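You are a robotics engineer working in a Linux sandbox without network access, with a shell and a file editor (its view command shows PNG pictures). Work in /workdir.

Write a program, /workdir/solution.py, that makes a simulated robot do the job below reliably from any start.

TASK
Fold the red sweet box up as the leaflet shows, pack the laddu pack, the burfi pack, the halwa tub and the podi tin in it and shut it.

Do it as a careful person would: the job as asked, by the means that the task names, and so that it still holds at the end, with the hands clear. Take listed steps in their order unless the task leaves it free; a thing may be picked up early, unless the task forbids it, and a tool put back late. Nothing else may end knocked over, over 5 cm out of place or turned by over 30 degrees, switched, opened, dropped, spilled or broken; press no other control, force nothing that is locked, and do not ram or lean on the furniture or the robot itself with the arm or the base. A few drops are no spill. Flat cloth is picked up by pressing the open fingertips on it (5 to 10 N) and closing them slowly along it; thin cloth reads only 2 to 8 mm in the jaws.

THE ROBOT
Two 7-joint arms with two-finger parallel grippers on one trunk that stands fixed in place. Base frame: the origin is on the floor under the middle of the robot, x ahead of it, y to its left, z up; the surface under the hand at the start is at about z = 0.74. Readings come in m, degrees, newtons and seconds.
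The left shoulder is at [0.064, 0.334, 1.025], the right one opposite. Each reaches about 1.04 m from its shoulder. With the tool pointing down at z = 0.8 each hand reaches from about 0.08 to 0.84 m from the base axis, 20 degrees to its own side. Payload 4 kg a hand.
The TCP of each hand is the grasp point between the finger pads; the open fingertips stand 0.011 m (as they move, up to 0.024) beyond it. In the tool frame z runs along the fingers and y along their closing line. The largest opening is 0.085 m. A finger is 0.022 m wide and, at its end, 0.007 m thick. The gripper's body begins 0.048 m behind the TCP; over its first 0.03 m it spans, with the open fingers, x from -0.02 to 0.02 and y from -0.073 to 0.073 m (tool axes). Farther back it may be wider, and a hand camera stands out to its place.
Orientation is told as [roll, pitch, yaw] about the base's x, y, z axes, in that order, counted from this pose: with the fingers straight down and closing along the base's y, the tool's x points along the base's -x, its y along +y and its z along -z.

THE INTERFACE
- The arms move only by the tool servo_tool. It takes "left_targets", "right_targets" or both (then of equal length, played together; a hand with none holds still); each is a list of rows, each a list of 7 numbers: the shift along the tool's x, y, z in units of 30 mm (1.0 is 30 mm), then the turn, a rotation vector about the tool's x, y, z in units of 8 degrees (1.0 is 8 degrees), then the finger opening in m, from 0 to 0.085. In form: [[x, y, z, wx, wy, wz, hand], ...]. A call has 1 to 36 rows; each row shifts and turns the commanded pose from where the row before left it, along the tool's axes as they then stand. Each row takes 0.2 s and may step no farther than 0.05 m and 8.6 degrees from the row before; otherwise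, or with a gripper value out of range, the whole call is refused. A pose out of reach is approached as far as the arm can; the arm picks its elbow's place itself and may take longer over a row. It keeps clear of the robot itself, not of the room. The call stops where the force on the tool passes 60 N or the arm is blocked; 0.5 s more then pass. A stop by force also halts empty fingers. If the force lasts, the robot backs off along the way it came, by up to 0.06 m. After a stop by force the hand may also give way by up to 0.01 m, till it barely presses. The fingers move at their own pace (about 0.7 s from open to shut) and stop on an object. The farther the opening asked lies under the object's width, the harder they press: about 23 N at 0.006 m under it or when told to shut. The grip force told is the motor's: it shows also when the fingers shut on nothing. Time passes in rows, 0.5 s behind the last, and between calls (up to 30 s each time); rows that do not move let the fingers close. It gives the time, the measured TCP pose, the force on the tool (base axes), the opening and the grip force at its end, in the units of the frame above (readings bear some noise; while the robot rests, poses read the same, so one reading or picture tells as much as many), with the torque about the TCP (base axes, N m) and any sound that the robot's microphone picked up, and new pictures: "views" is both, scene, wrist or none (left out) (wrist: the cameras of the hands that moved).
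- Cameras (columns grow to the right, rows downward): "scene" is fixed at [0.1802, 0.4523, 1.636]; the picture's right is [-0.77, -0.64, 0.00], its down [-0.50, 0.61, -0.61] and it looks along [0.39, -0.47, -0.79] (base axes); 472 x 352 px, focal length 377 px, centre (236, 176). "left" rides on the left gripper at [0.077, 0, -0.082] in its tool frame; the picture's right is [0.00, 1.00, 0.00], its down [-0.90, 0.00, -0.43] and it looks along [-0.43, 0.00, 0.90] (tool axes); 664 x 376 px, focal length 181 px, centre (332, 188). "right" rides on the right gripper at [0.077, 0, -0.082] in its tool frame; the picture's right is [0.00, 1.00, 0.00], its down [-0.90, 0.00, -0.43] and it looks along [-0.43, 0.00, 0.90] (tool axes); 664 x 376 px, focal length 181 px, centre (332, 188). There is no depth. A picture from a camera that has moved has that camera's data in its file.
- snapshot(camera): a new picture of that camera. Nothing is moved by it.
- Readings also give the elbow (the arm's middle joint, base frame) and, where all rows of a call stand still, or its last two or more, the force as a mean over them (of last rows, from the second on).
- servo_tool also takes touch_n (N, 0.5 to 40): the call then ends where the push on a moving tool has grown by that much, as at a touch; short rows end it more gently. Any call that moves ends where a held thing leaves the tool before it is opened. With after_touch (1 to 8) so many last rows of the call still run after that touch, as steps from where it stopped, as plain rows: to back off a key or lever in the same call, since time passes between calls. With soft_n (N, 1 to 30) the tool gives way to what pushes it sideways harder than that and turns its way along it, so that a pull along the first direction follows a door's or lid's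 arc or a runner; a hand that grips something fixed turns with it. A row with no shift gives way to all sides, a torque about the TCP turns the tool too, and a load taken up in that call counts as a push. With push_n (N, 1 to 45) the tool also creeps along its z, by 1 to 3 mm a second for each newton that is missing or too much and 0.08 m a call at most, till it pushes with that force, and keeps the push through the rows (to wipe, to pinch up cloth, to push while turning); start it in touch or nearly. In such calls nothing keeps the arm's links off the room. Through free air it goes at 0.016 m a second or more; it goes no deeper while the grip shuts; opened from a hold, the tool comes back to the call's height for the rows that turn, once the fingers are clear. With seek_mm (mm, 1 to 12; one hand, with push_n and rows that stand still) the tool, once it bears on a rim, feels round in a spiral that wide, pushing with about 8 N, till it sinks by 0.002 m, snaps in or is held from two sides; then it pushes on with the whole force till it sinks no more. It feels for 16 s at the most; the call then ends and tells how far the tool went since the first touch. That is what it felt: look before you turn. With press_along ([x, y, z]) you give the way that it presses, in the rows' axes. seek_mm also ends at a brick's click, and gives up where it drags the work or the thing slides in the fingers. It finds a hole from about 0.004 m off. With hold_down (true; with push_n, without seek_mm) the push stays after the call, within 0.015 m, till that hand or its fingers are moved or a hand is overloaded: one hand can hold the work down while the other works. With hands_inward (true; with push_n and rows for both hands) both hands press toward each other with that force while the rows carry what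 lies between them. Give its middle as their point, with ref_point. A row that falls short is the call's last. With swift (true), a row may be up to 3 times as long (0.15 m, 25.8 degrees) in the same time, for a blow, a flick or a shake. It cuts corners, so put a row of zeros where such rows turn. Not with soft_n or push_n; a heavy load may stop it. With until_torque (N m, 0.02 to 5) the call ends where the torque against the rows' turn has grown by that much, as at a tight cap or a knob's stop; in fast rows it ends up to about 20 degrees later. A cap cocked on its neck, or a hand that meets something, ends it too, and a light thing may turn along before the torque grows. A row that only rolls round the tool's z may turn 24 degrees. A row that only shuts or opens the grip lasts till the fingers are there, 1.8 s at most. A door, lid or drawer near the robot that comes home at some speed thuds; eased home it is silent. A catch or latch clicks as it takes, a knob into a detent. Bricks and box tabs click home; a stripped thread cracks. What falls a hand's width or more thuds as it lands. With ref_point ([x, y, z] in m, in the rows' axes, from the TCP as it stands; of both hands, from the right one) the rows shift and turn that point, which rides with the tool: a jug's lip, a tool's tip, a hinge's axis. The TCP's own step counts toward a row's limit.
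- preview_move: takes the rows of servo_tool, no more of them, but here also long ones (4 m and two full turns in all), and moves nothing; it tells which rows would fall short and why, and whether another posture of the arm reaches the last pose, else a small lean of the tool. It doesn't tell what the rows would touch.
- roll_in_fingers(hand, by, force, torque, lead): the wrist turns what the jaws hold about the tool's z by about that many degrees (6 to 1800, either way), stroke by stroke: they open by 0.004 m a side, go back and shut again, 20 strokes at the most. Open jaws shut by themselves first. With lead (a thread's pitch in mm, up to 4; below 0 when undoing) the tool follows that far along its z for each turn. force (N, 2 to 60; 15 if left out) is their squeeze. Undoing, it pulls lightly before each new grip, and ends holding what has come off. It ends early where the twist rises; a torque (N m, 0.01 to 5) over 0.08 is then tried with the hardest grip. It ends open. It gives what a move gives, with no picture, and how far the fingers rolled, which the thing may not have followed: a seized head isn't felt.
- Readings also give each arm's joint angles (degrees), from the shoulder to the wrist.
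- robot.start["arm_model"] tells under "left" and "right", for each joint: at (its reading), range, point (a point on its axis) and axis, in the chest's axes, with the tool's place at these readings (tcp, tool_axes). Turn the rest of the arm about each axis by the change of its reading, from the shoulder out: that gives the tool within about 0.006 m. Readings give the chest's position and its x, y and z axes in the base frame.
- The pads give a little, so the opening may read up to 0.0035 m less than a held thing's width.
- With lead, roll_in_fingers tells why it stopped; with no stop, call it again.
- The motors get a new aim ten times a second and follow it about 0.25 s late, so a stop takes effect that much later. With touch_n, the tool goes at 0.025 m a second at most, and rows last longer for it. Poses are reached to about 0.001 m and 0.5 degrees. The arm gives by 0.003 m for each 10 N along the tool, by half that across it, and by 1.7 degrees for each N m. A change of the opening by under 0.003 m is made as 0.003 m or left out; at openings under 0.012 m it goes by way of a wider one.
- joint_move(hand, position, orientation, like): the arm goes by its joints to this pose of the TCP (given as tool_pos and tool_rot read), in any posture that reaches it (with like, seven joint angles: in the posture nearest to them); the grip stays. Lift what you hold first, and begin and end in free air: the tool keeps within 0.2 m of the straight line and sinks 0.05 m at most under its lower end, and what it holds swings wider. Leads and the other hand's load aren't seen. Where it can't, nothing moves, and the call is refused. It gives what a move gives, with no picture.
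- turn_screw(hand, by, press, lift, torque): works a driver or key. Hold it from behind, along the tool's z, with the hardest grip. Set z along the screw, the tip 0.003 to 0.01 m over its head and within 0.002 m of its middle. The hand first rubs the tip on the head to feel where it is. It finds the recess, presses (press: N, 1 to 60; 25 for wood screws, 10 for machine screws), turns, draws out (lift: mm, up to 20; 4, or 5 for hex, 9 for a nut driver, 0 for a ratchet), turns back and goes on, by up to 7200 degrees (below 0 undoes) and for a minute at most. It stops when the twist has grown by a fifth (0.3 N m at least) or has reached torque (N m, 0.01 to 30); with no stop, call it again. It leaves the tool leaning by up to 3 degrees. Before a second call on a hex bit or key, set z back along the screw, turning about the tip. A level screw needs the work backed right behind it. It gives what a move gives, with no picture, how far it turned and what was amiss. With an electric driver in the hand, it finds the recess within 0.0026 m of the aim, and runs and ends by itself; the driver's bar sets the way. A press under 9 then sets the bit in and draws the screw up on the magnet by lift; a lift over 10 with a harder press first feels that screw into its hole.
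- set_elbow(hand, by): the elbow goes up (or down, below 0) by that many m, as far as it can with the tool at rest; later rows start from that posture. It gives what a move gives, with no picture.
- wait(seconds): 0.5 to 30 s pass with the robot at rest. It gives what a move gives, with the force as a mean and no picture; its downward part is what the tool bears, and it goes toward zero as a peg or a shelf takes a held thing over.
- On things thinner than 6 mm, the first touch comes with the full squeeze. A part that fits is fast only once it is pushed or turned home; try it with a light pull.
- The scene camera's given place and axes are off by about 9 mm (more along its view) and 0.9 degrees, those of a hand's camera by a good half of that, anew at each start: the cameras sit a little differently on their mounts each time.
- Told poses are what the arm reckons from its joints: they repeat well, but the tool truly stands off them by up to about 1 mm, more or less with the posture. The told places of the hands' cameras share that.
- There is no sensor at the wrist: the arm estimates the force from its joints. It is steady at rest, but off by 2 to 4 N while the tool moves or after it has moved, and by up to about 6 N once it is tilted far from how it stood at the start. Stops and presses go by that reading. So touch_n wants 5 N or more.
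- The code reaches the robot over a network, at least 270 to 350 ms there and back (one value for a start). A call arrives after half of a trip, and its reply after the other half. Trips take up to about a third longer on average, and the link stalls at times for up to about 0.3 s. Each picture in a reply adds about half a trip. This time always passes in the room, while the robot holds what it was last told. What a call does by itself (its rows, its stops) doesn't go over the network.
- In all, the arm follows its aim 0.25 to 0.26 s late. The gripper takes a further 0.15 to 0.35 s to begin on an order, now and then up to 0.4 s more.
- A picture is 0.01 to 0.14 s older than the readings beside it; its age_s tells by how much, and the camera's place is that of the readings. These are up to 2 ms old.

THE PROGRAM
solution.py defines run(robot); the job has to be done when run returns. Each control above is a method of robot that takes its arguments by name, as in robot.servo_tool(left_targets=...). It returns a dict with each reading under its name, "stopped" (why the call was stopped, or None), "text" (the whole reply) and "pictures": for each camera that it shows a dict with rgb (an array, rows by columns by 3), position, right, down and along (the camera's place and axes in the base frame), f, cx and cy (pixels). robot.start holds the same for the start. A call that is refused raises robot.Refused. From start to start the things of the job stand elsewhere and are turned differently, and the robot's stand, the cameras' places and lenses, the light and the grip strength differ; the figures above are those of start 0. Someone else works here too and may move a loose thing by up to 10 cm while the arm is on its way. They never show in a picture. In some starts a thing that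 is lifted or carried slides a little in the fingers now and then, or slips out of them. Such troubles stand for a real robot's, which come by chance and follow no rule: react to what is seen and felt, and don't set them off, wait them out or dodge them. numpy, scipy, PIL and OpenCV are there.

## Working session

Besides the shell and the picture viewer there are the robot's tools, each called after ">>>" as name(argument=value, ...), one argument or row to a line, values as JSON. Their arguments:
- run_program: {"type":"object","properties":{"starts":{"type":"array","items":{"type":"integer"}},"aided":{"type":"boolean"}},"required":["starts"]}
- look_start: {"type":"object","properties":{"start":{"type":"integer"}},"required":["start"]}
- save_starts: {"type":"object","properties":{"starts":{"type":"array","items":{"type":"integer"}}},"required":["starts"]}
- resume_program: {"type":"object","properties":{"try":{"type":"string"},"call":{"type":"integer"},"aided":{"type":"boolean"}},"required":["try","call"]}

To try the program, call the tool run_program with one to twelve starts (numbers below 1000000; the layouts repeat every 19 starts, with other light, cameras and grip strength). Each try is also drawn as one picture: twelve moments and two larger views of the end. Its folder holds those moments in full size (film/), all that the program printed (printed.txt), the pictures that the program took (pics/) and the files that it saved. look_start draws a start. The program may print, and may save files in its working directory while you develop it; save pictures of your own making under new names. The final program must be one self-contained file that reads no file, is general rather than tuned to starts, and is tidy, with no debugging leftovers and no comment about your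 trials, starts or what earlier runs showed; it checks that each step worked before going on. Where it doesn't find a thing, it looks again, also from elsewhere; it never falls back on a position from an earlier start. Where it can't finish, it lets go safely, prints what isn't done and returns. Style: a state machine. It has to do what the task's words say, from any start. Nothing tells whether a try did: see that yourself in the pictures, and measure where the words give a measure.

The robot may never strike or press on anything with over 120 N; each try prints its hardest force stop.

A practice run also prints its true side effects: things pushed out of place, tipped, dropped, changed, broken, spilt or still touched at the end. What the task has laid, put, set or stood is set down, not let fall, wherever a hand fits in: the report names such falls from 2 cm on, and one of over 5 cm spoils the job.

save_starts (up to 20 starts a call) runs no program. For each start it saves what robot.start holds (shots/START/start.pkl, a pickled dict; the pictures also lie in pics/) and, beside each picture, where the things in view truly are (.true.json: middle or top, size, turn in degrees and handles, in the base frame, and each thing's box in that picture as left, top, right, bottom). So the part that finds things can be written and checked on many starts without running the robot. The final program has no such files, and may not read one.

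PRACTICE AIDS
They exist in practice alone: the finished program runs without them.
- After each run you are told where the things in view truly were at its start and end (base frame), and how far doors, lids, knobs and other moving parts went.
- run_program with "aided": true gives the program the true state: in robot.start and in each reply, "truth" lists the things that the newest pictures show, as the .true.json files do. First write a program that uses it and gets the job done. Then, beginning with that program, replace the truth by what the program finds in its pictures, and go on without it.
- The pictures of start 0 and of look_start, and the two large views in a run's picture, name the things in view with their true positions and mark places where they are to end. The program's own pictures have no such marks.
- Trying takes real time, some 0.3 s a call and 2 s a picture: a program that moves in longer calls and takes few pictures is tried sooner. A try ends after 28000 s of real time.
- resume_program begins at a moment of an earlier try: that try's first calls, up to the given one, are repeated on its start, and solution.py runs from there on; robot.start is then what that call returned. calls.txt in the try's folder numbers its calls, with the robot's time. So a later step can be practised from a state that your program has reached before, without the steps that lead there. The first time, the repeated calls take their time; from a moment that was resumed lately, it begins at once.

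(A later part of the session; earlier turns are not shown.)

```bash
cd /workdir; ls; wc -l src/*.py; cat src/mk.sh; cat src/core.py
```

```text
__pycache__
pics
runs
shots
solution.py
src
start0
work
  276 src/core.py
  122 src/dev.py
   11 src/ed.py
  677 src/job.py
   49 src/model.py
  357 src/sight.py
 1492 total
#!/bin/bash
# mk.sh 'python lines' -> dev solution; mk.sh final -> plain
cd /workdir/src
if [ "$1" = final ]; then cat core.py model.py sight.py job.py > ../solution.py; else (cat core.py model.py sight.py job.py dev.py; echo "$1") > ../solution.py; fi
python3 -m py_compile ../solution.py && wc -l ../solution.py
import contextlib
import itertools
import math
import re
from collections import Counter, namedtuple
from functools import partial

import cv2
import numpy as np
from scipy.optimize import least_squares
from scipy.spatial.transform import Rotation

X, Y, Z = np.eye(3)
TOOL_DOWN = np.diag([-1.0, 1.0, -1.0])
HANDS = ("left", "right")
SIDE = {"left": 1, "right": -1}
SHOULDER, WRIST_TO_TCP = np.array([62.0, 332.0, 1025.0]), 309.0
OPEN = 85.0
TABLE = 740.0


def vec(*values):
    return np.array(values, float)


def sind(angle):
    return np.sin(np.radians(angle))


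def cosd(angle):
    return np.cos(np.radians(angle))


def wrap(angle):
    return (angle + 180.0) % 360.0 - 180.0


def turn(rotvec_deg):
    return Rotation.from_rotvec(np.asarray(rotvec_deg, float), degrees=True).as_matrix()


def tip_reach(opening):
    """How far the fingertips stand beyond the TCP at this opening."""
    link = 57.15
    swing = sind(-5.85) + opening / 2 / link
    return 24.0 - link * (cosd(5.85) - math.sqrt(1 - swing * swing))


def attitude_matrix(attitude):
    """Tool axes for (yaw, lean of the wrist toward +x, lean toward +y), in degrees."""
    yaw, lean_x, lean_y = attitude
    return turn((-lean_y, lean_x, 0)) @ turn(Z * yaw) @ TOOL_DOWN


def matrix_attitude(axes):
    up = -axes[:, 2]
    side = math.hypot(up[0], up[1])
    lean = up[:2] * math.degrees(math.atan2(side, up[2])) / max(side, 1e-9)
    flat = turn((-lean[1], lean[0], 0)).T @ axes @ TOOL_DOWN
    return vec(math.degrees(math.atan2(flat[1, 0], flat[0, 0])), *lean)


def arc(centre, out, radius, angle):
    """The point at this angle above the level direction out, as seen from the centre."""
    return vec(*centre) + radius * vec(out[0] * cosd(angle), out[1] * cosd(angle), sind(angle))


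class Frame:
    """An upright frame: origin in base mm, yaw in degrees."""

    def __init__(self, x, y, z, yaw):
        self.origin, self.yaw = vec(x, y, z), yaw
        self.axes = turn(Z * yaw)

    def to_base(self, points):
        return np.asarray(points, float) @ self.axes.T + self.origin

    def to_local(self, points):
        return (np.asarray(points, float) - self.origin) @ self.axes

    def attitude(self, attitude):
        return vec(attitude[0] + self.yaw, *(self.axes[:2, :2] @ np.asarray(attitude[1:], float)))

    def way(self, point, attitude=None, opening=None, speed=None, spot=(0, 0)):
        """The waypoint that puts this spot of the fingertips' plane at a point of the frame."""
        if attitude is None:
            return Way(self.to_base(point), None, opening, speed)
        tip = vec(*point) - attitude_matrix(attitude) @ vec(*spot, 0)
        return Way(self.to_base(tip), self.attitude(attitude), opening, speed)


# A waypoint of the point between the fingertips; None keeps the value before. Speed is in mm a row.
Way = namedtuple("Way", "tip attitude opening speed", defaults=(None,) * 4)
STILL = Way()


def pause(rows):
    return [STILL] * rows


class Setback(Exception):
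    """A step has not gone as planned."""


class Chain:
    """The joints of one arm."""

    def __init__(self, start, hand):
        model = start["arm_model"][hand]
        self.side, self.rest = SIDE[hand], vec(*model["at"])
        self.points = 1000 * (np.array(model["point"]) + start["chest position"])
        self.axes = np.array(model["axis"])
        self.place = 1000 * (vec(*model["tcp"]) + start["chest position"])
        self.tool = np.array(model["tool_axes"]).T

    def forward(self, joints):
        place, tool = self.place, self.tool
        for point, axis, angle in zip(self.points[::-1], self.axes[::-1], (joints - self.rest)[::-1]):
            swing = turn(axis * angle)
            place, tool = swing @ (place - point) + point, swing @ tool
        return place, tool

    def posture(self, place, attitude):
        """The joint angles for this pose of the TCP with the elbow upright."""
        axes = attitude_matrix(attitude)
        wrist = place - axes[:, 2] * WRIST_TO_TCP
        bearing = math.degrees(math.atan2(wrist[1] - self.side * SHOULDER[1], wrist[0] - SHOULDER[0]))

        def misses(free):
            at, tool = self.forward(np.insert(free, 2, 0.0))
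            return np.append(at - place, 200 * (tool - axes))

        seed = [-self.side * bearing, 30, 100, 0, 50, self.side * (180 + bearing - attitude[0])]
        bounds = [-180, -30, 0, -360, 0, -720], [180, 126, 180, 360, 180, 720]
        return wrap(np.insert(least_squares(misses, seed, bounds=bounds).x, 2, 0.0))


def comfort(hand, way):
    """How far, in about mm, an arm in this pose is from the ends of its reach and of its wrist's roll."""
    wrist = way.tip - attitude_matrix(way.attitude)[:, 2] * (WRIST_TO_TCP + 20) - SHOULDER * (1, SIDE[hand], 1)
    roll = wrap(180 + math.degrees(math.atan2(wrist[1], wrist[0])) - way.attitude[0])
    return min(np.linalg.norm(wrist) - 270, 700 - np.linalg.norm(wrist), 3 * (160 - abs(roll)), 220 - SIDE[hand] * wrist[1])


class Arms:
    """Turns waypoints into servo rows and keeps track of each hand's commanded pose."""

    ROW_SHIFT, ROW_TURN, MAX_ROWS = 47.0, 8.3, 36

    def __init__(self, robot):
        self.robot = robot
        self.reading = dict(robot.start)
        self.chains = {hand: Chain(robot.start, hand) for hand in HANDS}
        self.clicked = False
        self.aim = {}
        for hand in HANDS:
            self.resync(hand, opening=self.gap(hand))

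    def note(self, reply):
        self.reading.update(reply)
        self.clicked |= "click" in reply["text"]

    def gap(self, hand):
        return min(OPEN, max(0.0, 1000 * self.reading[hand + "_opening"]))

    def pose(self, hand):
        axes = Rotation.from_euler("xyz", self.reading[hand + "_tool_rot"], degrees=True).as_matrix()
        return 1000 * vec(*self.reading[hand + "_tool_pos"]), axes @ TOOL_DOWN

    def tip(self, hand, spot=(0, 0)):
        """Where this spot of the fingertips' plane is."""
        place, axes = self.pose(hand)
        return place + axes @ vec(*spot, tip_reach(self.gap(hand)))

    def resync(self, hand, opening=None):
        """Takes the measured pose as the commanded one."""
        place, axes = self.pose(hand)
        opening = self.aim[hand].opening if opening is None else opening
        self.aim[hand] = Way(place + axes[:, 2] * tip_reach(opening), matrix_attitude(axes), opening)

    def _steps(self, old, path):
        """Cuts a path into waypoints, one for each row."""
        steps = []
        for way in path:
            new = Way(*(a if b is None else np.asarray(b, float) for a, b in zip(old[:3], way)))
            new = new._replace(attitude=old.attitude + wrap(new.attitude - old.attitude))
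            shift, swing = np.linalg.norm(new.tip - old.tip), np.linalg.norm(new.attitude - old.attitude)
            grow = abs(tip_reach(new.opening) - tip_reach(old.opening))
            count = math.ceil(max(1, shift / (way.speed or self.ROW_SHIFT), swing / self.ROW_TURN,
                                  (shift + grow + 0.42 * swing) / self.ROW_SHIFT))
            steps += [Way(*(a + (b - a) * i / count for a, b in zip(old[:3], new))) for i in range(1, count + 1)]
            old = new
        return steps

    @staticmethod
    def _rows(start, steps):
        rows = []
        for old, new in zip([start] + steps, steps):
            axes, new_axes = attitude_matrix(old.attitude), attitude_matrix(new.attitude)
            shift = new.tip - new_axes[:, 2] * tip_reach(new.opening) - old.tip + axes[:, 2] * tip_reach(old.opening)
            swing = Rotation.from_matrix(axes.T @ new_axes).as_rotvec(degrees=True)
            opening = min(OPEN, max(0.0, float(new.opening)))
            rows.append([*map(float, axes.T @ shift / 30), *map(float, swing / 8), opening / 1000])
        return rows

    def go(self, hand, *path, laden=False, **options):
        """Plays a path and tells whether a touch ended it. Any other mishap is a setback."""
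        steps = self._steps(self.aim[hand], path)
        while steps:
            part = steps[:self.MAX_ROWS]
            self.note(self.robot.servo_tool(**{hand + "_targets": self._rows(self.aim[hand], part)}, **options))
            stopped, text = self.reading["stopped"], self.reading["text"]
            row = re.search(r"stopped in row (\d+)", text)
            played = min(int(row[1]), len(part)) if row else len(part)
            wanted = self.aim[hand] = part[played - 1]
            steps = steps[played:]
            if stopped or "out of reach" in text or "push_n" in options:
                self.resync(hand)
            if stopped and "as much as was asked" in text:
                return True
            if stopped and (laden or "left the tool" not in text):
                raise Setback(f"the {hand} hand was stopped: {stopped}")
            if "out of reach" in text and np.linalg.norm(self.aim[hand].tip - wanted.tip) > 12:
                raise Setback(f"the {hand} hand cannot reach")
        return False

    def reach(self, hand, *path):
        """Follows a path that ends in free air, and corrects the hand's pose there."""
        goal = self._steps(self.aim[hand], path)[-1]
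        self.go(hand, *path)
        self._correct(hand, goal)

    def _correct(self, hand, goal):
        for _ in range(3):
            aimed = self.aim[hand]
            self.resync(hand)
            if (np.linalg.norm(self.aim[hand].tip - goal.tip) < 1.3 and abs(aimed.opening - goal.opening) < 0.1
                    and np.linalg.norm(wrap(self.aim[hand].attitude - goal.attitude)) < 1.0):
                self.aim[hand] = aimed
                return
            self.go(hand, goal, STILL)

    def travel(self, hand, way):
        """Goes by the joints to a pose in free air, where the elbow then stands upright."""
        axes = attitude_matrix(way.attitude)
        place = way.tip - axes[:, 2] * tip_reach(way.opening)
        posture = self.chains[hand].posture(place, way.attitude)
        if np.abs(posture - self.reading[hand + "_joint angles"]).max() > 12:
            angles = Rotation.from_matrix(axes @ TOOL_DOWN).as_euler("xyz", degrees=True)
            self.note(self.robot.joint_move(hand=hand, position=(place / 1000).tolist(), orientation=angles.tolist(),
                                            like=posture.tolist()))
            self.resync(hand)
            if self.reading["stopped"]:
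                raise Setback(f"the {hand} arm was stopped: {self.reading['stopped']}")
        self._correct(hand, way)

    def shift(self, hand, offset, speed=None):
        """The waypoint that lies this far from the hand's commanded pose."""
        return Way(self.aim[hand].tip + offset, speed=speed)

    def touch(self, hand, offset, newtons=6):
        """Feels along the offset and tells whether the fingers met something."""
        return self.go(hand, self.shift(hand, offset), touch_n=newtons)

    def press(self, hand, newtons, *path, **options):
        """Presses straight down with this force, along the path."""
        down = attitude_matrix(self.aim[hand].attitude).T @ -Z
        self.go(hand, *path, push_n=newtons, press_along=list(map(float, down)), **options)

    def grip(self, hand, opening):
        """Sets the jaws and gives the gap that they then have."""
        self.go(hand, Way(opening=opening), *pause(4))
        return self.gap(hand)

    def wait(self, seconds):
        self.note(self.robot.wait(seconds=seconds))
```

```bash
cd /workdir; cat src/model.py src/sight.py
```

```text
# ---------------------------------------------------------------- the box
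# Box frame: origin under the middle of the base, u toward the lid, v to the left. All sizes in mm.
CARD = 2.8
# A panel's outline in the flat blank, the panel that it hangs on, a point of their crease and the way out from it.
Panel = namedtuple("Panel", "outline parent crease out")


def _panels():
    def whole(half):
        return [*half, *((u, -v) for u, v in half[::-1])]

    panels = {
        "base": Panel(whole([(-59, 98.5), (59, 98.5)]), None, None, None),
        "front": Panel(whole([(-59, 95.5), (-114, 95.5), (-114, 11.5), (-106, 7.5), (-102.5, 0)]), "base", (-59, 0), (-1, 0)),
        "back": Panel(whole([(59, 95.5), (114, 95.5)]), "base", (59, 0), (1, 0)),
        "lid": Panel(whole([(114, 87), (228, 87)]), "back", (114, 0), (1, 0)),
        "tuck": Panel(whole([(228, 82.5), (256, 82.5), (269, 77.5), (276.5, 66)]), "lid", (228, 0), (1, 0)),
    }
    for hand, side in SIDE.items():
        def add(name, outline, parent, crease):
            panels[f"{hand} {name}"] = Panel([(u, side * v) for u, v in outline], parent, (0, side * crease), (0, side))

        ear = [(62, 95), (111.5, 95), (109.5, 124), (96.5, 149), (67, 149), (62, 144)]
        add("front ear", [(-u, v) for u, v in ear], "front", 95)
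        add("back ear", ear, "back", 95)
        add("outer", [(-60, 98.5), (60, 98.5), (60, 153.5), (-60, 153.5)], "base", 98.5)
        add("top", [(-56, 153.5), (56, 153.5), (56, 160), (-56, 160)], f"{hand} outer", 153.5)
        add("inner", [(-56, 160), (56, 160), (53, 212), (-53, 212)], f"{hand} top", 160)
        add("wing", [(116, 87), (222, 87), (205.5, 133), (168, 133), (146, 123), (124, 106)], "lid", 87)
    return panels


PANELS = _panels()


def placements(angles):
    """For each panel the rotation and shift that take a point of the flat blank to its folded place."""
    placed = {}
    for name, panel in PANELS.items():
        if panel.parent is None:
            placed[name] = np.eye(3), np.zeros(3)
            continue
        fold = turn(np.cross(vec(*panel.out, 0), Z) * angles.get(name, 0.0))
        crease = vec(*panel.crease, CARD / 2)
        axes, shift = placed[panel.parent]
        placed[name] = axes @ fold, axes @ (crease - fold @ crease) + shift
    return placed


# ---------------------------------------------------------------- seeing
def gripper_hulls(place, axes, opening):
    """Convex sets of points that enclose a gripper."""
    def block(half_x, ys, height):
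        return [(x, y, tip_reach(opening) - height) for x in (-half_x, half_x) for y in ys]

    half, hulls = opening / 2, []
    for side in (1, -1):
        knuckle = block(22, (side * (half - 3), side * (half + 36)), 38)
        hulls.append(block(13, (side * (half - 2), side * (half + 10)), -3) + knuckle)
        hulls.append(knuckle + block(22, (0, side * 76), 80 - half) + block(22, (0, side * 70), 100))
    hulls.append(block(44, (-44, 44), 92) + block(44, (-44, 44), 330))
    return [np.array(hull) @ axes.T + place for hull in hulls]


class Camera:
    """A hand's camera. Its mount is how far it is off its told pose: shift (mm) and turn (degrees) in its own axes."""

    def __init__(self):
        self.mount = np.zeros(6)


class View:
    """A picture, with its colours sorted and the grippers masked out."""

    NEAR = 15.0

    def __init__(self, picture, camera, hulls=()):
        self.camera, self.rgb = camera, picture["rgb"].astype(np.float32)
        self.told_place = 1000 * np.array(picture["position"], float)
        self.told_axes = np.array([picture["right"], picture["down"], picture["along"]], float)
        self.focal, self.centre = picture["f"], vec(picture["cx"], picture["cy"]) - 0.5
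        self.settle()
        red, green, blue = self.rgb.transpose(2, 0, 1)
        self.light = red + green + blue
        self.redness = (red - 2 * green + blue) / (self.light + 30)
        self.warmth = (red - blue) / (self.light + 30)
        self.clear = self.cover(hulls, convex=True) == 0
        self.wood = self.clear & (self.warmth > 0.13) & (abs(self.redness) < 0.1) & (self.light > 90)
        pale = (self.redness < 0.11) & (self.light > 300)
        self.card = self.clear * np.select([self.redness > 0.2, self.wood, pale], [1.0, -1.0, -0.3]).astype(np.float32)

    def settle(self):
        """Takes up the camera's mount."""
        self.place = self.told_place + self.camera.mount[:3] @ self.told_axes
        self.axes = turn(self.camera.mount[3:]) @ self.told_axes

    def depth(self, points):
        return (points - self.place) @ self.axes[2]

    def project(self, points):
        seen = (points - self.place) @ self.axes.T
        return self.centre + self.focal * seen[..., :2] / np.maximum(seen[..., 2:], 1.0)

    def land(self, pixels, height):
        """Where the rays through these pixels meet the level plane at this height."""
        rays = np.insert((np.asarray(pixels, float) - self.centre) / self.focal, 2, 1.0, axis=-1) @ self.axes
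        return self.place + rays * (height - self.place[2]) / np.minimum(rays[..., 2:], -1e-3)

    @staticmethod
    def sample(layer, pixels):
        """The layer's values at a table of pixels; zero outside the picture."""
        pixels = np.clip(pixels, -9, 9999).astype(np.float32)
        return cv2.remap(layer.astype(np.float32, copy=False), pixels[..., 0], pixels[..., 1], cv2.INTER_LINEAR)

    def cover(self, shapes, convex=False):
        """The mask of the pixels that these polygons, or convex sets of points, cover."""
        mask = np.zeros(self.light.shape, np.uint8)
        for points in shapes:
            ahead = self.depth(points) - self.NEAR
            if (ahead <= 0).all():
                continue
            if (ahead <= 0).any():
                pairs = (itertools.combinations(range(len(points)), 2) if convex
                         else ((i, (i + 1) % len(points)) for i in range(len(points))))
                kept = [points[ahead > 0]] if convex else []
                for i, j in pairs:
                    if ahead[i] > 0 and not convex:
                        kept.append(points[i])
                    if (ahead[i] > 0) != (ahead[j] > 0):
                        kept.append(points[i] + (points[j] - points[i]) * ahead[i] / (ahead[i] - ahead[j]))
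                points = np.vstack(kept)
            corners = np.round(self.project(points) * 8).astype(np.int32)
            cv2.fillPoly(mask, [cv2.convexHull(corners) if convex else corners], 1, shift=3)
        return mask


def _rim(outline, spacing=5.0):
    """Points along a panel's outline, and the way out of the panel at each."""
    corners = np.array(outline, float)
    edges = np.roll(corners, -1, axis=0) - corners
    sense = np.sign((corners[:, 0] * edges[:, 1] - corners[:, 1] * edges[:, 0]).sum())
    points, ways = [], []
    for corner, edge in zip(corners, edges):
        length = np.linalg.norm(edge)
        count = int(length / spacing) or int(length > 1)
        points += [(*(corner + edge * (i + 0.5) / count), 0) for i in range(count)]
        ways += [vec(edge[1], -edge[0], 0) * sense / length for _ in range(count)]
    return np.array(points), np.array(ways)


RIMS = {name: _rim(panel.outline) for name, panel in PANELS.items()}


class Box:
    """What is known of the box: its place on the table and how far each crease is bent."""

    POSE = ("x", "y", "yaw")

    def __init__(self, **values):
        self.values = {**dict.fromkeys((*self.POSE, *PANELS), 0.0), **values}

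    def __getitem__(self, name):
        return self.values[name]

    def but(self, values):
        return Box(**{**self.values, **values})

    @property
    def frame(self):
        return Frame(self["x"], self["y"], TABLE, self["yaw"])

    def placed(self):
        frame = self.frame
        return {name: (frame.axes @ axes, frame.to_base(shift)) for name, (axes, shift) in placements(self.values).items()}

    @staticmethod
    def _face(view, axes, shift):
        """The offset in the flat blank of a panel's face that looks toward the camera."""
        return Z * CARD * ((view.place - shift) @ axes[:, 2] > CARD / 2)

    def mask(self, view, placed):
        return view.cover((np.insert(np.array(PANELS[name].outline, float), 2, 0, axis=1)
                           + self._face(view, axes, shift)) @ axes.T + shift for name, (axes, shift) in placed.items())

    def agreement(self, views):
        """How much more card than table the box covers in the views."""
        placed = self.placed()
        return sum(cv2.sumElems(view.card * self.mask(view, placed))[0] for view in views)

    def likeliest(self, views, guesses):
        """The box with that one of the sets of values which suits the views best."""
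        return max((self.but(guess) for guess in ({}, *guesses)), key=lambda box: box.agreement(views))

    def trace_ear(self, views, name):
        """An ear's angle, from the pale line that its cut top edge draws on the red card; 0 where none shows."""
        corners = np.insert(np.array(PANELS[name].outline[1:3], float), 2, CARD / 2, axis=1)
        edge, scores = np.linspace(*corners, 16)[4:], {}
        for angle, wall in itertools.product(np.arange(20.0, 111), (-3, -1.5, 0, 1.5, 3)):
            parent = PANELS[name].parent
            axes, shift = self.but({name: angle, parent: self[parent] + wall}).placed()[name]
            scores[angle, wall] = 0
            for view in views:
                line = view.project(edge @ axes.T + shift)
                across = (line[-1] - line[0])[::-1] * (1, -1) / np.linalg.norm(line[-1] - line[0])
                band = line + across * vec(-4, 0, 4)[:, None, None]
                before, on, after = view.sample(view.redness, band)
                scores[angle, wall] += np.mean((np.minimum(before, after) - on).clip(0) * view.sample(view.clear, band)[1])
        best = max(scores, key=scores.get)
        return float(best[0]) if scores[best] > 0.08 else 0.0

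    def search(self, views, shift, swing):
        """The box at the place, up to this shift and turn away, where it lies best on the card in the views."""
        points = np.vstack([(RIMS[name][0][::3] - depth * RIMS[name][1][::3]) @ axes.T + offset
                            for name, (axes, offset) in placements(self.values).items() for depth in (3, 20)])
        layers = [cv2.GaussianBlur(view.card, (0, 0), 3) for view in views]

        def candidates(box, shift, step, swing, swing_step):
            grid = np.arange(-shift, shift + 1, step)
            places = vec(box["x"], box["y"], TABLE) + [(x, y, 0) for x in grid for y in grid]
            boxes = []
            for yaw in box["yaw"] + np.arange(-swing, swing + 1, swing_step):
                spots = places[:, None] + points @ turn(Z * yaw).T
                score = sum(view.sample(layer, view.project(spots)).sum(axis=1) for view, layer in zip(views, layers))
                boxes.append(box.but(dict(zip(self.POSE, (*places[score.argmax(), :2], wrap(yaw))))))
            return sorted(boxes, key=lambda box: -box.agreement(views))

        return max((candidates(box, 16, 4, 7.5, 2.5)[0] for box in candidates(self, shift, 20, swing, 10)[:6]),
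                   key=lambda box: box.agreement(views))

    def edges(self, view, reach):
        """Looks, up to so many pixels to each side of the box's outline, for where the card ends.

        Returns for each point of the outline its panel, its place in the flat blank, the normal in the picture,
        and the pixel of the edge; that is not a number where there is none.
        """
        placed = self.placed()
        names = np.concatenate([[i] * len(RIMS[name][0]) for i, name in enumerate(PANELS)])
        flat = [RIMS[name][0] + self._face(view, *placed[name]) for name in PANELS]
        points, outs, alongs = (np.vstack([(spots + step(RIMS[name][1])) @ placed[name][0].T + placed[name][1]
                                           for name, spots in zip(PANELS, flat)])
                                for step in (np.zeros_like, np.array, lambda way: np.cross(Z, way)))
        pixels = view.project(points)
        normals = (view.project(alongs) - pixels)[:, ::-1] * (1, -1)
        normals /= np.linalg.norm(normals, axis=1, keepdims=True) + 1e-9
        normals *= np.sign(((view.project(outs) - pixels) * normals).sum(axis=1, keepdims=True))
        offsets = np.arange(-reach - 2, reach + 2.1, 0.5)
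        lines = pixels[:, None] + normals[:, None] * offsets[:, None]
        covered = view.sample(self.mask(view, placed), pixels[:, None] + normals[:, None] * vec(-3, -1.5, 2, 3.5)[:, None])
        keep = ((view.depth(points) > 2 * view.NEAR) & (view.sample(view.clear, lines).min(axis=1) > 0.99)
                & (covered[:, :2].min(axis=1) > 0.5) & (covered[:, 2:].max(axis=1) < 0.5))
        profile = view.sample(view.redness, lines)
        fall = profile[:, :-4] - profile[:, 4:]
        ends = (profile[:, :-4] > 0.18) & (profile[:, 4:] < 0.18)
        peak = np.argmax((fall * ends / (1 + (offsets[2:-2] / reach) ** 2))[:, 2:-2], axis=1) + 2
        rows = np.arange(len(peak))[:, None]
        around = profile[rows, peak[:, None] + np.arange(-2, 7)]
        inside, outside = around[:, :2].mean(axis=1), around[:, -2:].mean(axis=1)
        width = np.clip((around - outside[:, None]) / np.maximum(inside - outside, 1e-3)[:, None], 0, 1).sum(axis=1)
        found = pixels + normals * (offsets[peak - 2] + (width - 0.5) / 2)[:, None]
        found[(inside - outside < 0.13) | ~ends[rows[:, 0], peak]] = np.nan
        return names[keep], np.vstack(flat)[keep], normals[keep], found[keep]

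    def misses(self, views, edges):
        """How many pixels the outline lies off the edges that were found; pixels count less from close by."""
        axes, shifts = map(np.array, zip(*self.placed().values()))
        misses = []
        for view, (names, flat, normals, found) in zip(views, edges):
            points = np.einsum("nij,nj->ni", axes[names], flat) + shifts[names]
            misses.append(((view.project(points) - found) * normals).sum(axis=1) * np.minimum(1, view.depth(points) / 220))
        return np.concatenate(misses)

    def fit(self, views, creases=(), cameras=()):
        """Fits the pose, these creases and these cameras' mounts. Returns the box and the share of its outline that fits."""
        free = [*self.POSE, *creases]
        prior = np.concatenate([[self[name] for name in free], np.zeros(6 * len(cameras))])
        spread = vec(50, 50, 20, *[6] * len(creases), *[4, 4, 8, 0.5, 0.5, 0.5] * len(cameras))

        def adopt(numbers):
            for camera, mount in zip(cameras, numbers[len(free):].reshape(-1, 6)):
                camera.mount = mount
            for view in views if cameras else ():
                view.settle()
            return self.but(dict(zip(free, map(float, numbers))))

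        def residuals(numbers):
            misses = np.nan_to_num(adopt(numbers).misses(views, edges))
            return np.append(misses * weights, (numbers - prior) / spread)

        numbers = np.concatenate([prior[:len(free)], *(camera.mount for camera in cameras)])
        for reach in (9, 6, 4, 3, 3):
            edges = [adopt(numbers).edges(view, reach) for view in views]
            for _ in range(2):
                weights = 1 / np.sqrt(1 + (np.nan_to_num(adopt(numbers).misses(views, edges)) * 4 / reach) ** 2)
                now = residuals(numbers)
                slopes = np.array([residuals(numbers + step) - now for step in np.eye(len(numbers)) * 0.01]).T / 0.01
                numbers = numbers - np.linalg.lstsq(slopes, now, rcond=None)[0]
        box = adopt(numbers)
        misses = box.misses(views, [box.edges(view, 3) for view in views])
        return box, (np.abs(misses) < 1.2).sum() / max(len(misses), 60)


# Sizes, hue and saturation ranges, the seat in the box, and how deep and with what lean the fingers take it.
Sweet = namedtuple("Sweet", "name length width height hue saturation seat depth lean")
TRAY = 8.0
SWEETS = (
    Sweet("laddu pack", 64, 40, 20, (34, 62), (0.42, 1.1), (-22.5, 39), 9, -6),
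    Sweet("burfi pack", 64, 40, 20, (-35, 11), (0.15, 0.46), (-22.5, -39), 9, -6),
    Sweet("halwa tub", 48, 48, 21, (13, 32), (0.57, 1.1), (26.5, 30), 14, -20),
    Sweet("podi tin", 48, 48, 21, (88, 165), (0.18, 1.1), (26.5, -30), 14, -20),
)


def level_grid(centre, reach, cell, height):
    steps = np.arange(-reach, reach + 1, cell)
    return np.insert(np.stack(np.meshgrid(steps, steps, indexing="ij"), axis=-1) + centre[:2], 2, height, axis=-1).astype(float)


def sweet_colour(view, sweet):
    """The patches of a view that have this sweet's colour, labels filled in. Orange must be purer than the wood."""
    hue, saturation, value = cv2.cvtColor(view.rgb / 255, cv2.COLOR_RGB2HSV).transpose(2, 0, 1)
    hue = wrap(hue)
    low, high = sweet.saturation
    if view.wood.any() and sweet.hue[0] < np.median(hue[view.wood]) < sweet.hue[1]:
        low = np.percentile(saturation[view.wood], 80) + 0.05
    own = view.clear & (value > 0.2) & (sweet.hue[0] < hue) & (hue < sweet.hue[1]) & (low < saturation) & (saturation < high)
    around = np.zeros(own.shape, np.uint8)
    for patch in cv2.findContours(own.astype(np.uint8), cv2.RETR_EXTERNAL, cv2.CHAIN_APPROX_SIMPLE)[0]:
        if max(cv2.boundingRect(patch)[2:]) < 150:
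            cv2.fillConvexPoly(around, cv2.convexHull(patch), 1)
    return (own | (around > 0) & (saturation < 0.35) & ~view.wood).astype(np.float32)


def floor_under(views, frame, sweet):
    """The height that a sweet stands on, told by what lies around it: the tray, the table or the box's card."""
    ring = frame.to_base([[((sweet.length / 2 + 12) * cosd(angle), (sweet.width / 2 + 12) * sind(angle), 0)
                           for angle in range(0, 360, 10)]])
    votes = sum(vec(*(view.sample(layer, view.project(ring)).sum()
                      for layer in (view.clear & ~view.wood & (view.card < 0), view.wood, view.card > 0))) for view in views)
    return TABLE + (TRAY, 0, CARD)[votes.argmax()]


def find_sweet(views, sweet, around, reach):
    """The frame under a sweet that stands within reach of this place, or None."""
    colours = [sweet_colour(view, sweet) for view in views]
    cells = level_grid(around, reach + 60, 2, around[2] + sweet.height)
    seen = sum(view.sample(view.clear, view.project(cells)) for view in views)
    chart = sum(view.sample(colour, view.project(cells)) for view, colour in zip(views, colours)) / np.maximum(seen, 1)
    contrast = cv2.blur(chart, (29, 29)) - cv2.blur(chart, (57, 57)) * 1.5
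    contrast[np.abs(cells - around)[..., :2].max(axis=-1) > reach] = -1
    guess = cells.reshape(-1, 3)[contrast.argmax()]
    round_one = sweet.length == sweet.width
    if round_one:
        rim = [(sweet.width / 2 * cosd(angle), sweet.width / 2 * sind(angle)) for angle in range(0, 360, 15)]
    else:
        rim = list(itertools.product((-sweet.length / 2, sweet.length / 2), (-sweet.width / 2, sweet.width / 2)))
    body = np.array([(*point, height) for point in rim for height in (0, sweet.height)])

    def covered(numbers, floor, grow=1.0):
        points = Frame(*numbers[:2], floor, numbers[2]).to_base(body * (grow, grow, 1))
        masks = [view.cover([points], convex=True) for view in views]
        return vec(sum(cv2.sumElems(mask * colour)[0] for mask, colour in zip(masks, colours)), sum(map(cv2.countNonZero, masks)))

    def filled(numbers, floor):
        inside, area = covered(numbers, floor)
        return inside - 0.3 * area

    def settle(numbers, floor, steps, axes):
        for step, axis in itertools.product(steps, np.eye(3)[:axes]):
            numbers = max((numbers + axis * step * k for k in (0, -1, 1)), key=lambda trial: filled(trial, floor))
        return numbers

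    numbers = max((settle(vec(*guess[:2], yaw), around[2], (8, 8, 4, 2), 2) for yaw in range(0, 1 if round_one else 180, 20)),
                  key=lambda trial: filled(trial, around[2]))
    floor = floor_under(views, Frame(*numbers[:2], around[2], numbers[2]), sweet)
    numbers = settle(numbers, floor, (4, 4, 2, 2, 1, 1, 0.5), 2 if round_one else 3)
    (inside, area), (nearby, _) = covered(numbers, floor), covered(numbers, floor, 1.4)
    return Frame(*numbers[:2], floor, numbers[2]) if inside > 0.25 * area + 20 and inside > 0.75 * nearby else None


class Layout:
    """The free part of the table: between its front edge, the leaflet behind and the tray on the right."""

    CELL = 5

    def __init__(self, views, box, sweets):
        self.cells = level_grid(vec(450, 0), 600, self.CELL, TABLE)
        free = np.zeros(self.cells.shape[:2], np.uint8)
        for view in views:
            ground = view.wood | view.clear & (box.mask(view, box.placed()) > 0)
            free |= (view.sample(ground, view.project(self.cells)) > 0.5) & (view.depth(self.cells) > 100)
        free = cv2.morphologyEx(cv2.morphologyEx(free, cv2.MORPH_OPEN, np.ones((3, 3))), cv2.MORPH_CLOSE, np.ones((3, 3)))
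        _, parts, stats, _ = cv2.connectedComponentsWithStats(free, connectivity=4)
        free = parts == 1 + stats[1:, cv2.CC_STAT_AREA].argmax()
        xs, ys = self.cells[:, 0, 0], self.cells[0, :, 1]
        self.edge = np.median(xs[free[:, (0 < ys) & (ys < 300)].argmax(axis=0)])
        blocked = self.cells[~free & (self.cells[..., 0] > self.edge + 15)]
        centre = np.median([frame.origin for frame in sweets], axis=0)
        at_tray = np.linalg.norm((blocked - centre)[:, :2], axis=1) < 135
        self.tray = max(blocked[at_tray, 1].max(initial=-np.inf) + 10, centre[1] + 90)
        self.behind = blocked[~at_tray & (blocked[:, 0] > self.edge + 300)]

    def limit(self, low, high):
        """How far ahead the table is free between these two y."""
        return self.behind[(low < self.behind[:, 1]) & (self.behind[:, 1] < high), 0].min(initial=850)
```

```bash
cd /workdir; sed -n 1,345p src/job.py
```

```text
# ---------------------------------------------------------------- the job
ALOFT = 240.0
OTHER = {"left": "right", "right": "left"}
# A step of the leaflet: what it is called, its act, whether it is done, where the box must lie for it,
# and the angles that its creases may show after it.
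Step = namedtuple("Step", "name act done site guesses")


def combinations(ranges):
    return [dict(zip(ranges, map(float, values))) for values in itertools.product(*ranges.values())]


def finger_extent(attitude, normal):
    """How far the closed fingertips extend along a normal."""
    return np.abs(normal @ attitude_matrix(attitude))[:2] @ (11, 8)


class Job:
    """A state machine: the first step that the pictures do not show done is the next, with the box at its site."""

    TRIES, MOVES = 4, 30

    def __init__(self, robot):
        self.robot, self.arms = robot, Arms(robot)
        self.cameras = {hand: Camera() for hand in HANDS}
        self.box = Box(x=430.0, y=150.0)
        self.sites = {}
        self.layout = None
        self.sweets = {}
        self.packed = set()
        self.steps = self.plan()

    def plan(self):
        def bent(least):
            return lambda: all(self.box[name] >= angle for name, angle in least.items())

        def ears(hand):
            return Step(f"fold the {hand} ears in", partial(self.fold_ears, hand),
                        bent({f"{hand} front ear": 62, f"{hand} back ear": 62}), "open", [])

        def side(hand, site):
            shapes = [(0, 0, 0), (0, 4, 16), (20, 10, 30), (45, 12, 60), (55, 35, 75), (70, 55, 90), (90, 93, 87)]
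            names = [f"{hand} {part}" for part in ("outer", "top", "inner")]
            return Step(f"roll the {hand} wall over and latch it", partial(self.fold_side, hand),
                        bent({names[0]: 82, names[1]: 70}), site, [dict(zip(names, shape)) for shape in shapes])

        def wing(hand):
            return Step(f"fold the {hand} wing in", partial(self.fold_wing, hand), bent({f"{hand} wing": 85}),
                        "near", combinations({f"{hand} wing": range(0, 130, 6)}))

        back = combinations({"back": range(0, 100, 8), "lid": range(-18, 70, 8)})
        return [
            Step("raise the lid", self.raise_lid, bent({"lid": 20}), "first", combinations({"lid": range(0, 70, 5)})),
            Step("start the front crease", self.start_front, bent({"front": 15}), "first",
                 combinations({"front": range(0, 50, 12), "back": (0, 10, 20), "lid": range(5, 70, 10)})),
            Step("lift the back wall", self.lift_back, bent({"back": 22}), "first", back),
            Step("stand the back wall up", self.crease_back, bent({"back": 68}), "back", back),
            Step("stand the front wall up", self.fold_front, bent({"front": 68}), "open",
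                 combinations({"front": range(0, 110, 6)})),
            ears("right"), ears("left"), side("right", "open"), side("left", "far"), wing("right"), wing("left"),
            Step("fold the tuck flap", self.fold_tuck, bent({"tuck": 50}), "near", combinations({"tuck": range(-6, 120, 8)})),
            *(Step(f"pack the {sweet.name}", partial(self.pack, sweet), lambda sweet=sweet: sweet in self.packed, "near", [])
              for sweet in SWEETS),
            Step("shut the lid", self.shut, bent({"lid": 85, "tuck": 78}), "near",
                 combinations({"lid": (-14, 0, 15, 30, 45, 60, 70, 80, 91), "tuck": (65, 77, 89, 105)})),
        ]

    def run(self):
        left, tries = list(self.steps), Counter()
        try:
            self.survey()
            while left:
                step = left[0]
                if step.done():
                    left.pop(0)
                    continue
                misplaced = self.misplaced(self.sites[step.site])
                task = "move the box" if misplaced else step.name
                tries[task] += 1
                if tries[task] > (self.MOVES if misplaced else self.TRIES):
                    raise Setback(f"could not {task}")
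                if misplaced:
                    self.attempt(task, partial(self.move_box, self.sites[step.site]), [])
                    continue
                self.attempt(task, step.act, step.guesses)
                if step is self.steps[-1] and not step.done():
                    left = [other for other in self.steps if other.site == step.site]
            print("The box is folded, packed and shut.")
        except (Setback, self.robot.Refused) as trouble:
            self.let_go()
            print(f"Giving up: {trouble}. Not done: {', '.join(step.name for step in left)}.")

    def attempt(self, name, act, guesses):
        """Tries an act, clears the hands and looks at what has come of it."""
        try:
            act()
        except (Setback, self.robot.Refused) as trouble:
            print(f"Setback in '{name}': {trouble}.")
        self.let_go()
        self.inspect(guesses)

    # ------------------------------------------------------------ looking
    def views(self, hands=HANDS):
        arms = self.arms
        hulls = [hull for hand in HANDS for hull in gripper_hulls(*arms.pose(hand), arms.gap(hand))]
        return [View(self.robot.snapshot(camera=hand)["pictures"][hand], self.cameras[hand], hulls) for hand in hands]

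    def views_around(self, x=440.0):
        """Pictures of the whole work place from three sides."""
        views = []
        for left, right in (((20, -10, 0), (90, 0, -10)), ((170, 10, 0), (200, 10, 0)), ((270, 0, 10), (350, -10, 0))):
            self.arms.travel("left", Way(vec(x, 230, TABLE + 270), vec(*left), 0.0))
            self.arms.travel("right", Way(vec(x, -110, TABLE + 270), vec(*right), 0.0))
            views += self.views()
        return views

    def survey(self):
        """Finds the blank, the sweets and the free table, and calibrates the hands' cameras on the blank."""
        for x in (440.0, 390.0, 490.0):
            views = self.views_around(x)
            box = self.box.search(views, 260, 180)
            for _ in range(2):
                box, share = box.fit(views, cameras=list(self.cameras.values()))
            found = {sweet: find_sweet(views, sweet, vec(460, -220, TABLE + TRAY), 280) for sweet in SWEETS}
            self.sweets = {sweet: frame for sweet, frame in found.items() if frame}
            if share > 0.7 and len(self.sweets) > 2:
                break
        else:
            raise Setback("the blank or the sweets are not to be seen")
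        self.box = box
        self.layout = layout = Layout(views, box, self.sweets.values())
        open_x, open_y = max(460, layout.edge + 145), max(120, layout.tray + 255)
        near_y = max(90, layout.tray + 130)
        far_x = min(465 + 0.5 * near_y, layout.limit(near_y - 130, near_y + 200) - 80)
        first = vec(max(325, layout.edge + 108), max(245, open_y))
        self.sites = {"first": first, "back": np.minimum(first, (max(410, layout.edge + 70), np.inf)), "open": vec(open_x, open_y),
                      "far": vec(far_x, near_y), "near": vec(440, near_y)}

    def measure(self, views, guesses=(), shift=130):
        """Fits the box to the views, also if it has been moved by up to this shift. Tells whether it was found."""
        box = self.box
        for _ in range(2):
            box = box.likeliest(views, guesses)
            creases = [name for name in PANELS if box[name] > 0 or box["back"] > 0 and name in ("lid", "tuck")]
            fitted, share = box.fit(views, [name for name in creases if "ear" not in name])
            if share > 0.6:
                self.box = fitted
                return True
            box = box.search(views, shift, 40)
        return False

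    def inspect(self, guesses):
        """Looks the box over from above, and from elsewhere if it is not found."""
        self.stand_back("left")
        self.arms.travel("right", Way(vec(min(520, self.box["x"] + 20), min(215, self.box["y"] - 30), TABLE + ALOFT),
                                      vec(355, -15, -15), 0.0))
        views = self.views()
        if not self.measure(views, guesses):
            views = self.views_around()
            if not self.measure(views, guesses, 260):
                raise Setback("the box is not to be seen")
        for hand in HANDS:
            if self.box["front"] > 50 and self.box[f"{hand} outer"] < 30:
                self.box = self.box.but({name: self.box.trace_ear(views, name) for name in (f"{hand} front ear", f"{hand} back ear")})
            elif self.box[f"{hand} outer"] > 82:
                self.box = self.box.but({f"{hand} front ear": 90.0, f"{hand} back ear": 90.0})
        if self.box["tuck"] > 40 and self.box["lid"] < 10:
            self.count_packed(views)

    def count_packed(self, views):
        frame, self.packed = self.box.frame, set()
        for sweet in SWEETS:
            found = find_sweet(views, sweet, frame.to_base(Z * CARD), 70)
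            if found and (np.abs(frame.to_local(found.origin)[:2]) < (45, 72)).all():
                self.packed.add(sweet)
                self.sweets[sweet] = found

    def check_unmoved(self):
        before = self.box
        if not self.measure(self.views()) or np.linalg.norm(self.box.frame.to_base(Y * 100) - before.frame.to_base(Y * 100)) > 8:
            raise Setback("the box has been moved")

    # ------------------------------------------------------------ common motions
    def way(self, *args, **options):
        return self.box.frame.way(*args, **options)

    def local(self, hand, spot=(0, 0)):
        return self.box.frame.to_local(self.arms.tip(hand, spot))

    def offset(self, hand, offset, speed=None):
        return self.arms.shift(hand, self.box.frame.axes @ vec(*offset), speed)

    def withdraw(self, hand, height=ALOFT):
        """Lets go of any card and lifts the hand straight up."""
        arms = self.arms
        if arms.gap(hand) > max(1.5, arms.aim[hand].opening + 1):
            arms.grip(hand, min(OPEN, arms.gap(hand) + 16))
        rise = TABLE + height - arms.aim[hand].tip[2]
        if rise > 30:
            arms.reach(hand, arms.shift(hand, Z * 25, 12), arms.shift(hand, Z * rise))

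    def let_go(self):
        for hand in sorted(HANDS, key=lambda hand: -self.arms.tip(hand)[2]):
            for _ in range(2):
                with contextlib.suppress(Setback, self.robot.Refused):
                    self.withdraw(hand)
                    break

    def stand_back(self, hand, beyond=None):
        """Takes a hand up to its own side of the box, or of a further y, from where it overlooks the box."""
        side = SIDE[hand]
        y = side * max(side * self.box["y"], -np.inf if beyond is None else side * beyond) + side * 165
        self.arms.travel(hand, Way(vec(max(430, self.box["x"]), y, TABLE + ALOFT), vec(180 + 90 * side, 0, 3 * side), 0.0))

    def hover(self, hand, point, attitude, opening=0.0, spot=(0, 0)):
        """Comes down from aloft onto a point in free air."""
        self.arms.travel(hand, self.way((*point[:2], ALOFT), attitude, opening, spot=spot))
        self.arms.reach(hand, self.way(point, attitude, spot=spot))

    def alight(self, hand, point, attitude, opening=0.0):
        """Sets the fingertips down on a point of the box."""
        self.hover(hand, (*point[:2], 75), attitude, opening)
        if not self.arms.touch(hand, Z * (point[2] - 83), 7) or self.local(hand)[2] > point[2] + 9:
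            raise Setback("the fingers did not come down on the card")

    def hold(self, hand, point, attitude, newtons):
        """Presses on a point of the box to keep it in place while the other hand works."""
        self.alight(hand, point, attitude)
        ease = self.offset(hand, vec(*attitude[1:], 0) * newtons * 0.006 * (point[2] < 10), 2)
        self.arms.press(hand, newtons, *pause(3), ease, *pause(2), hold_down=True)
        self.check_unmoved()

    def hold_base(self, hand):
        side = SIDE[hand]
        self.hold(hand, (-8, side * 45, CARD), (180 + 90 * side, 0, side * 15), 30)

    def feel_edge(self, hand, edge, out, attitude, spot):
        """Sets a spot of the fingertips on the table against a flat panel's edge, and gives its place."""
        arms, start = self.arms, vec(*edge, 0) + vec(*out, 0) * 8
        arms.reach(hand, self.way(start + Z * 60, attitude, spot=spot), self.way(start + Z * 8, attitude, spot=spot))
        if not arms.touch(hand, -Z * 14, 5):
            raise Setback("the table is not under the fingers")
        start[2] = self.local(hand, spot)[2] + 0.3
        arms.reach(hand, self.way(start, attitude, spot=spot))
        if not arms.go(hand, self.offset(hand, vec(*out, 0) * -16), touch_n=5):
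            raise Setback("the card's edge was not felt")
        return self.local(hand, spot)

    def point_of(self, panel, point, angles=None):
        """Where a point of the flat blank now is in the box's frame, and the normal of its panel."""
        axes, shift = placements({**self.box.values, **(angles or {})})[panel]
        return axes @ vec(*point) + shift, axes[:, 2]

    # ------------------------------------------------------------ moving the box
    def misplaced(self, site):
        return np.linalg.norm(self.box.frame.origin[:2] - site) > 17 or abs(self.box["yaw"]) > 7

    def move_box(self, site):
        """One stroke toward the site. A blank that lies askew is first turned where there is room."""
        frame = self.box.frame
        centre = frame.to_base(X * 50)[:2]
        room = vec(min(centre[0], self.layout.limit(centre[1] - 200, centre[1] + 250) - 270),
                   max(centre[1], self.layout.tray + 270))
        if self.box["right outer"] > 82:
            self.carry(Frame(*site, TABLE, 0))
        elif abs(frame.yaw) > 15 and np.linalg.norm(room - centre) > 25:
            self.slide(room - centre)
        elif abs(frame.yaw) > 15 or abs(frame.yaw) > 7 and np.linalg.norm(site - frame.origin[:2]) < 40:
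            self.swivel(np.clip(-frame.yaw, -45, 45))
        else:
            self.slide(site - frame.origin[:2])

    def slide(self, shift):
        """Drags the blank by a fingertip on its base, a little farther than wanted since it slips."""
        def ease(hand, attitude):
            way = self.way(Z * CARD, attitude)
            return min(comfort(hand, way._replace(tip=way.tip + offset + Z * rise)) for offset in (0, stroke) for rise in (0, ALOFT))

        stroke, yaw = vec(*shift, 0) * (1.04 + 5 / np.linalg.norm(shift)), self.box["yaw"]
        across = turn(Z * (-20 - yaw)) @ Y
        hand, point, attitude = max(("right", across * 8, (340 - yaw, *across[:2] * -12)), ("left", 0 * Z, (270 - yaw, 0, 0)),
                                    key=lambda choice: min(ease(choice[0], choice[2]), 20))
        self.stand_back(OTHER[hand], beyond=self.box["y"] + shift[1])
        self.alight(hand, point + Z * CARD, attitude)
        self.check_unmoved()
        self.arms.press(hand, 12, *pause(3), self.arms.shift(hand, stroke, 15), STILL)
        self.box = self.box.but({"x": self.box["x"] + shift[0], "y": self.box["y"] + shift[1]})

    def swivel(self, angle):
        """Turns the blank about its centre with both open fingertips on a side flap."""
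        def turned(by):
            frame = self.box.frame
            return Frame(*frame.to_base(X * 50 - turn(Z * by) @ X * 50), frame.yaw + by)

        def stroke(point, attitude, speed=None):
            return [turned(by).way(point, attitude, speed=speed) for by in np.linspace(0, 1.25 * angle, 8)]

        def ease(hand, point, attitude):
            ways = stroke(point, attitude)
            return min(min(comfort(hand, way), way.tip[0] - self.layout.edge - 30) for way in ways) - abs(attitude[2])

        flap = 186 if self.box["back"] > 10 else 126
        hand, point, attitude = max(((hand, (0, side * flap, CARD), (yaw, 0, lean)) for hand in HANDS for side in (1, -1)
                                     for yaw in (90, 270) for lean in (0, -20, 20)), key=lambda choice: ease(*choice))
        side = SIDE[hand]
        self.stand_back(OTHER[hand], beyond=side * min(side * way.tip[1] for way in stroke(point, attitude)) - side * 110)
        self.alight(hand, point, attitude, OPEN)
        self.check_unmoved()
        self.arms.press(hand, 12, *pause(3))
        self.arms.press(hand, 12, *stroke((*point[:2], self.arms.aim[hand].tip[2] - TABLE), attitude, 12), STILL)
        self.box = self.box.but(dict(zip(Box.POSE, (*turned(angle).origin[:2], wrap(turned(angle).yaw)))))

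    def carry(self, goal):
        """Slides the box by its latched right wall."""
        point, attitude = (-32, -95, 32), (360, -5, 0)
        self.stand_back("left", beyond=goal.origin[1])
        self.hover("right", (*point[:2], 80), attitude, 40.0)
        self.check_unmoved()
        if self.arms.go("right", self.way(point, attitude), touch_n=8) or not 6 < self.arms.grip("right", 0) < 14:
            raise Setback("the wall is not between the fingers")
        self.arms.go("right", goal.way(point, attitude, speed=15), STILL, laden=True)
        self.box = self.box.but(dict(zip(Box.POSE, (*goal.origin[:2], goal.yaw))))

    # ------------------------------------------------------------ the walls
    def hold_for_back(self):
        self.hold("right", (-42, 0, CARD), (350, 0, -25), 30)

    def raise_lid(self):
        """Lifts the lid by friction on its end, far enough for it to stay off the table."""
        arms, hand, out, attitude, spot = self.arms, "left", (1, 0), (270, 5, 0), (0, OPEN / 2)
        self.hold_for_back()
        edge, _ = self.point_of("tuck", (276.5, 20, 0))
        arms.travel(hand, self.way((200, 20, ALOFT), attitude, OPEN))
        if edge[2] < 8:
            hinge = self.feel_edge(hand, edge[:2], out, attitude, spot) - X * 162.5
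            arms.go(hand, *(self.way(arc(hinge, out, 158, angle), attitude, speed=20 if angle else 2, spot=spot)
                            for angle in (0, 1.5, 3, 6, 10, 15, 21, 28, 35, 42, 49, 56)), STILL)
        else:
            self.sweep_lid()
        arms.wait(3)
        arms.go(hand, self.offset(hand, (25, 0, 5)), self.offset(hand, (25, 0, 50)))

    def sweep_lid(self):
```

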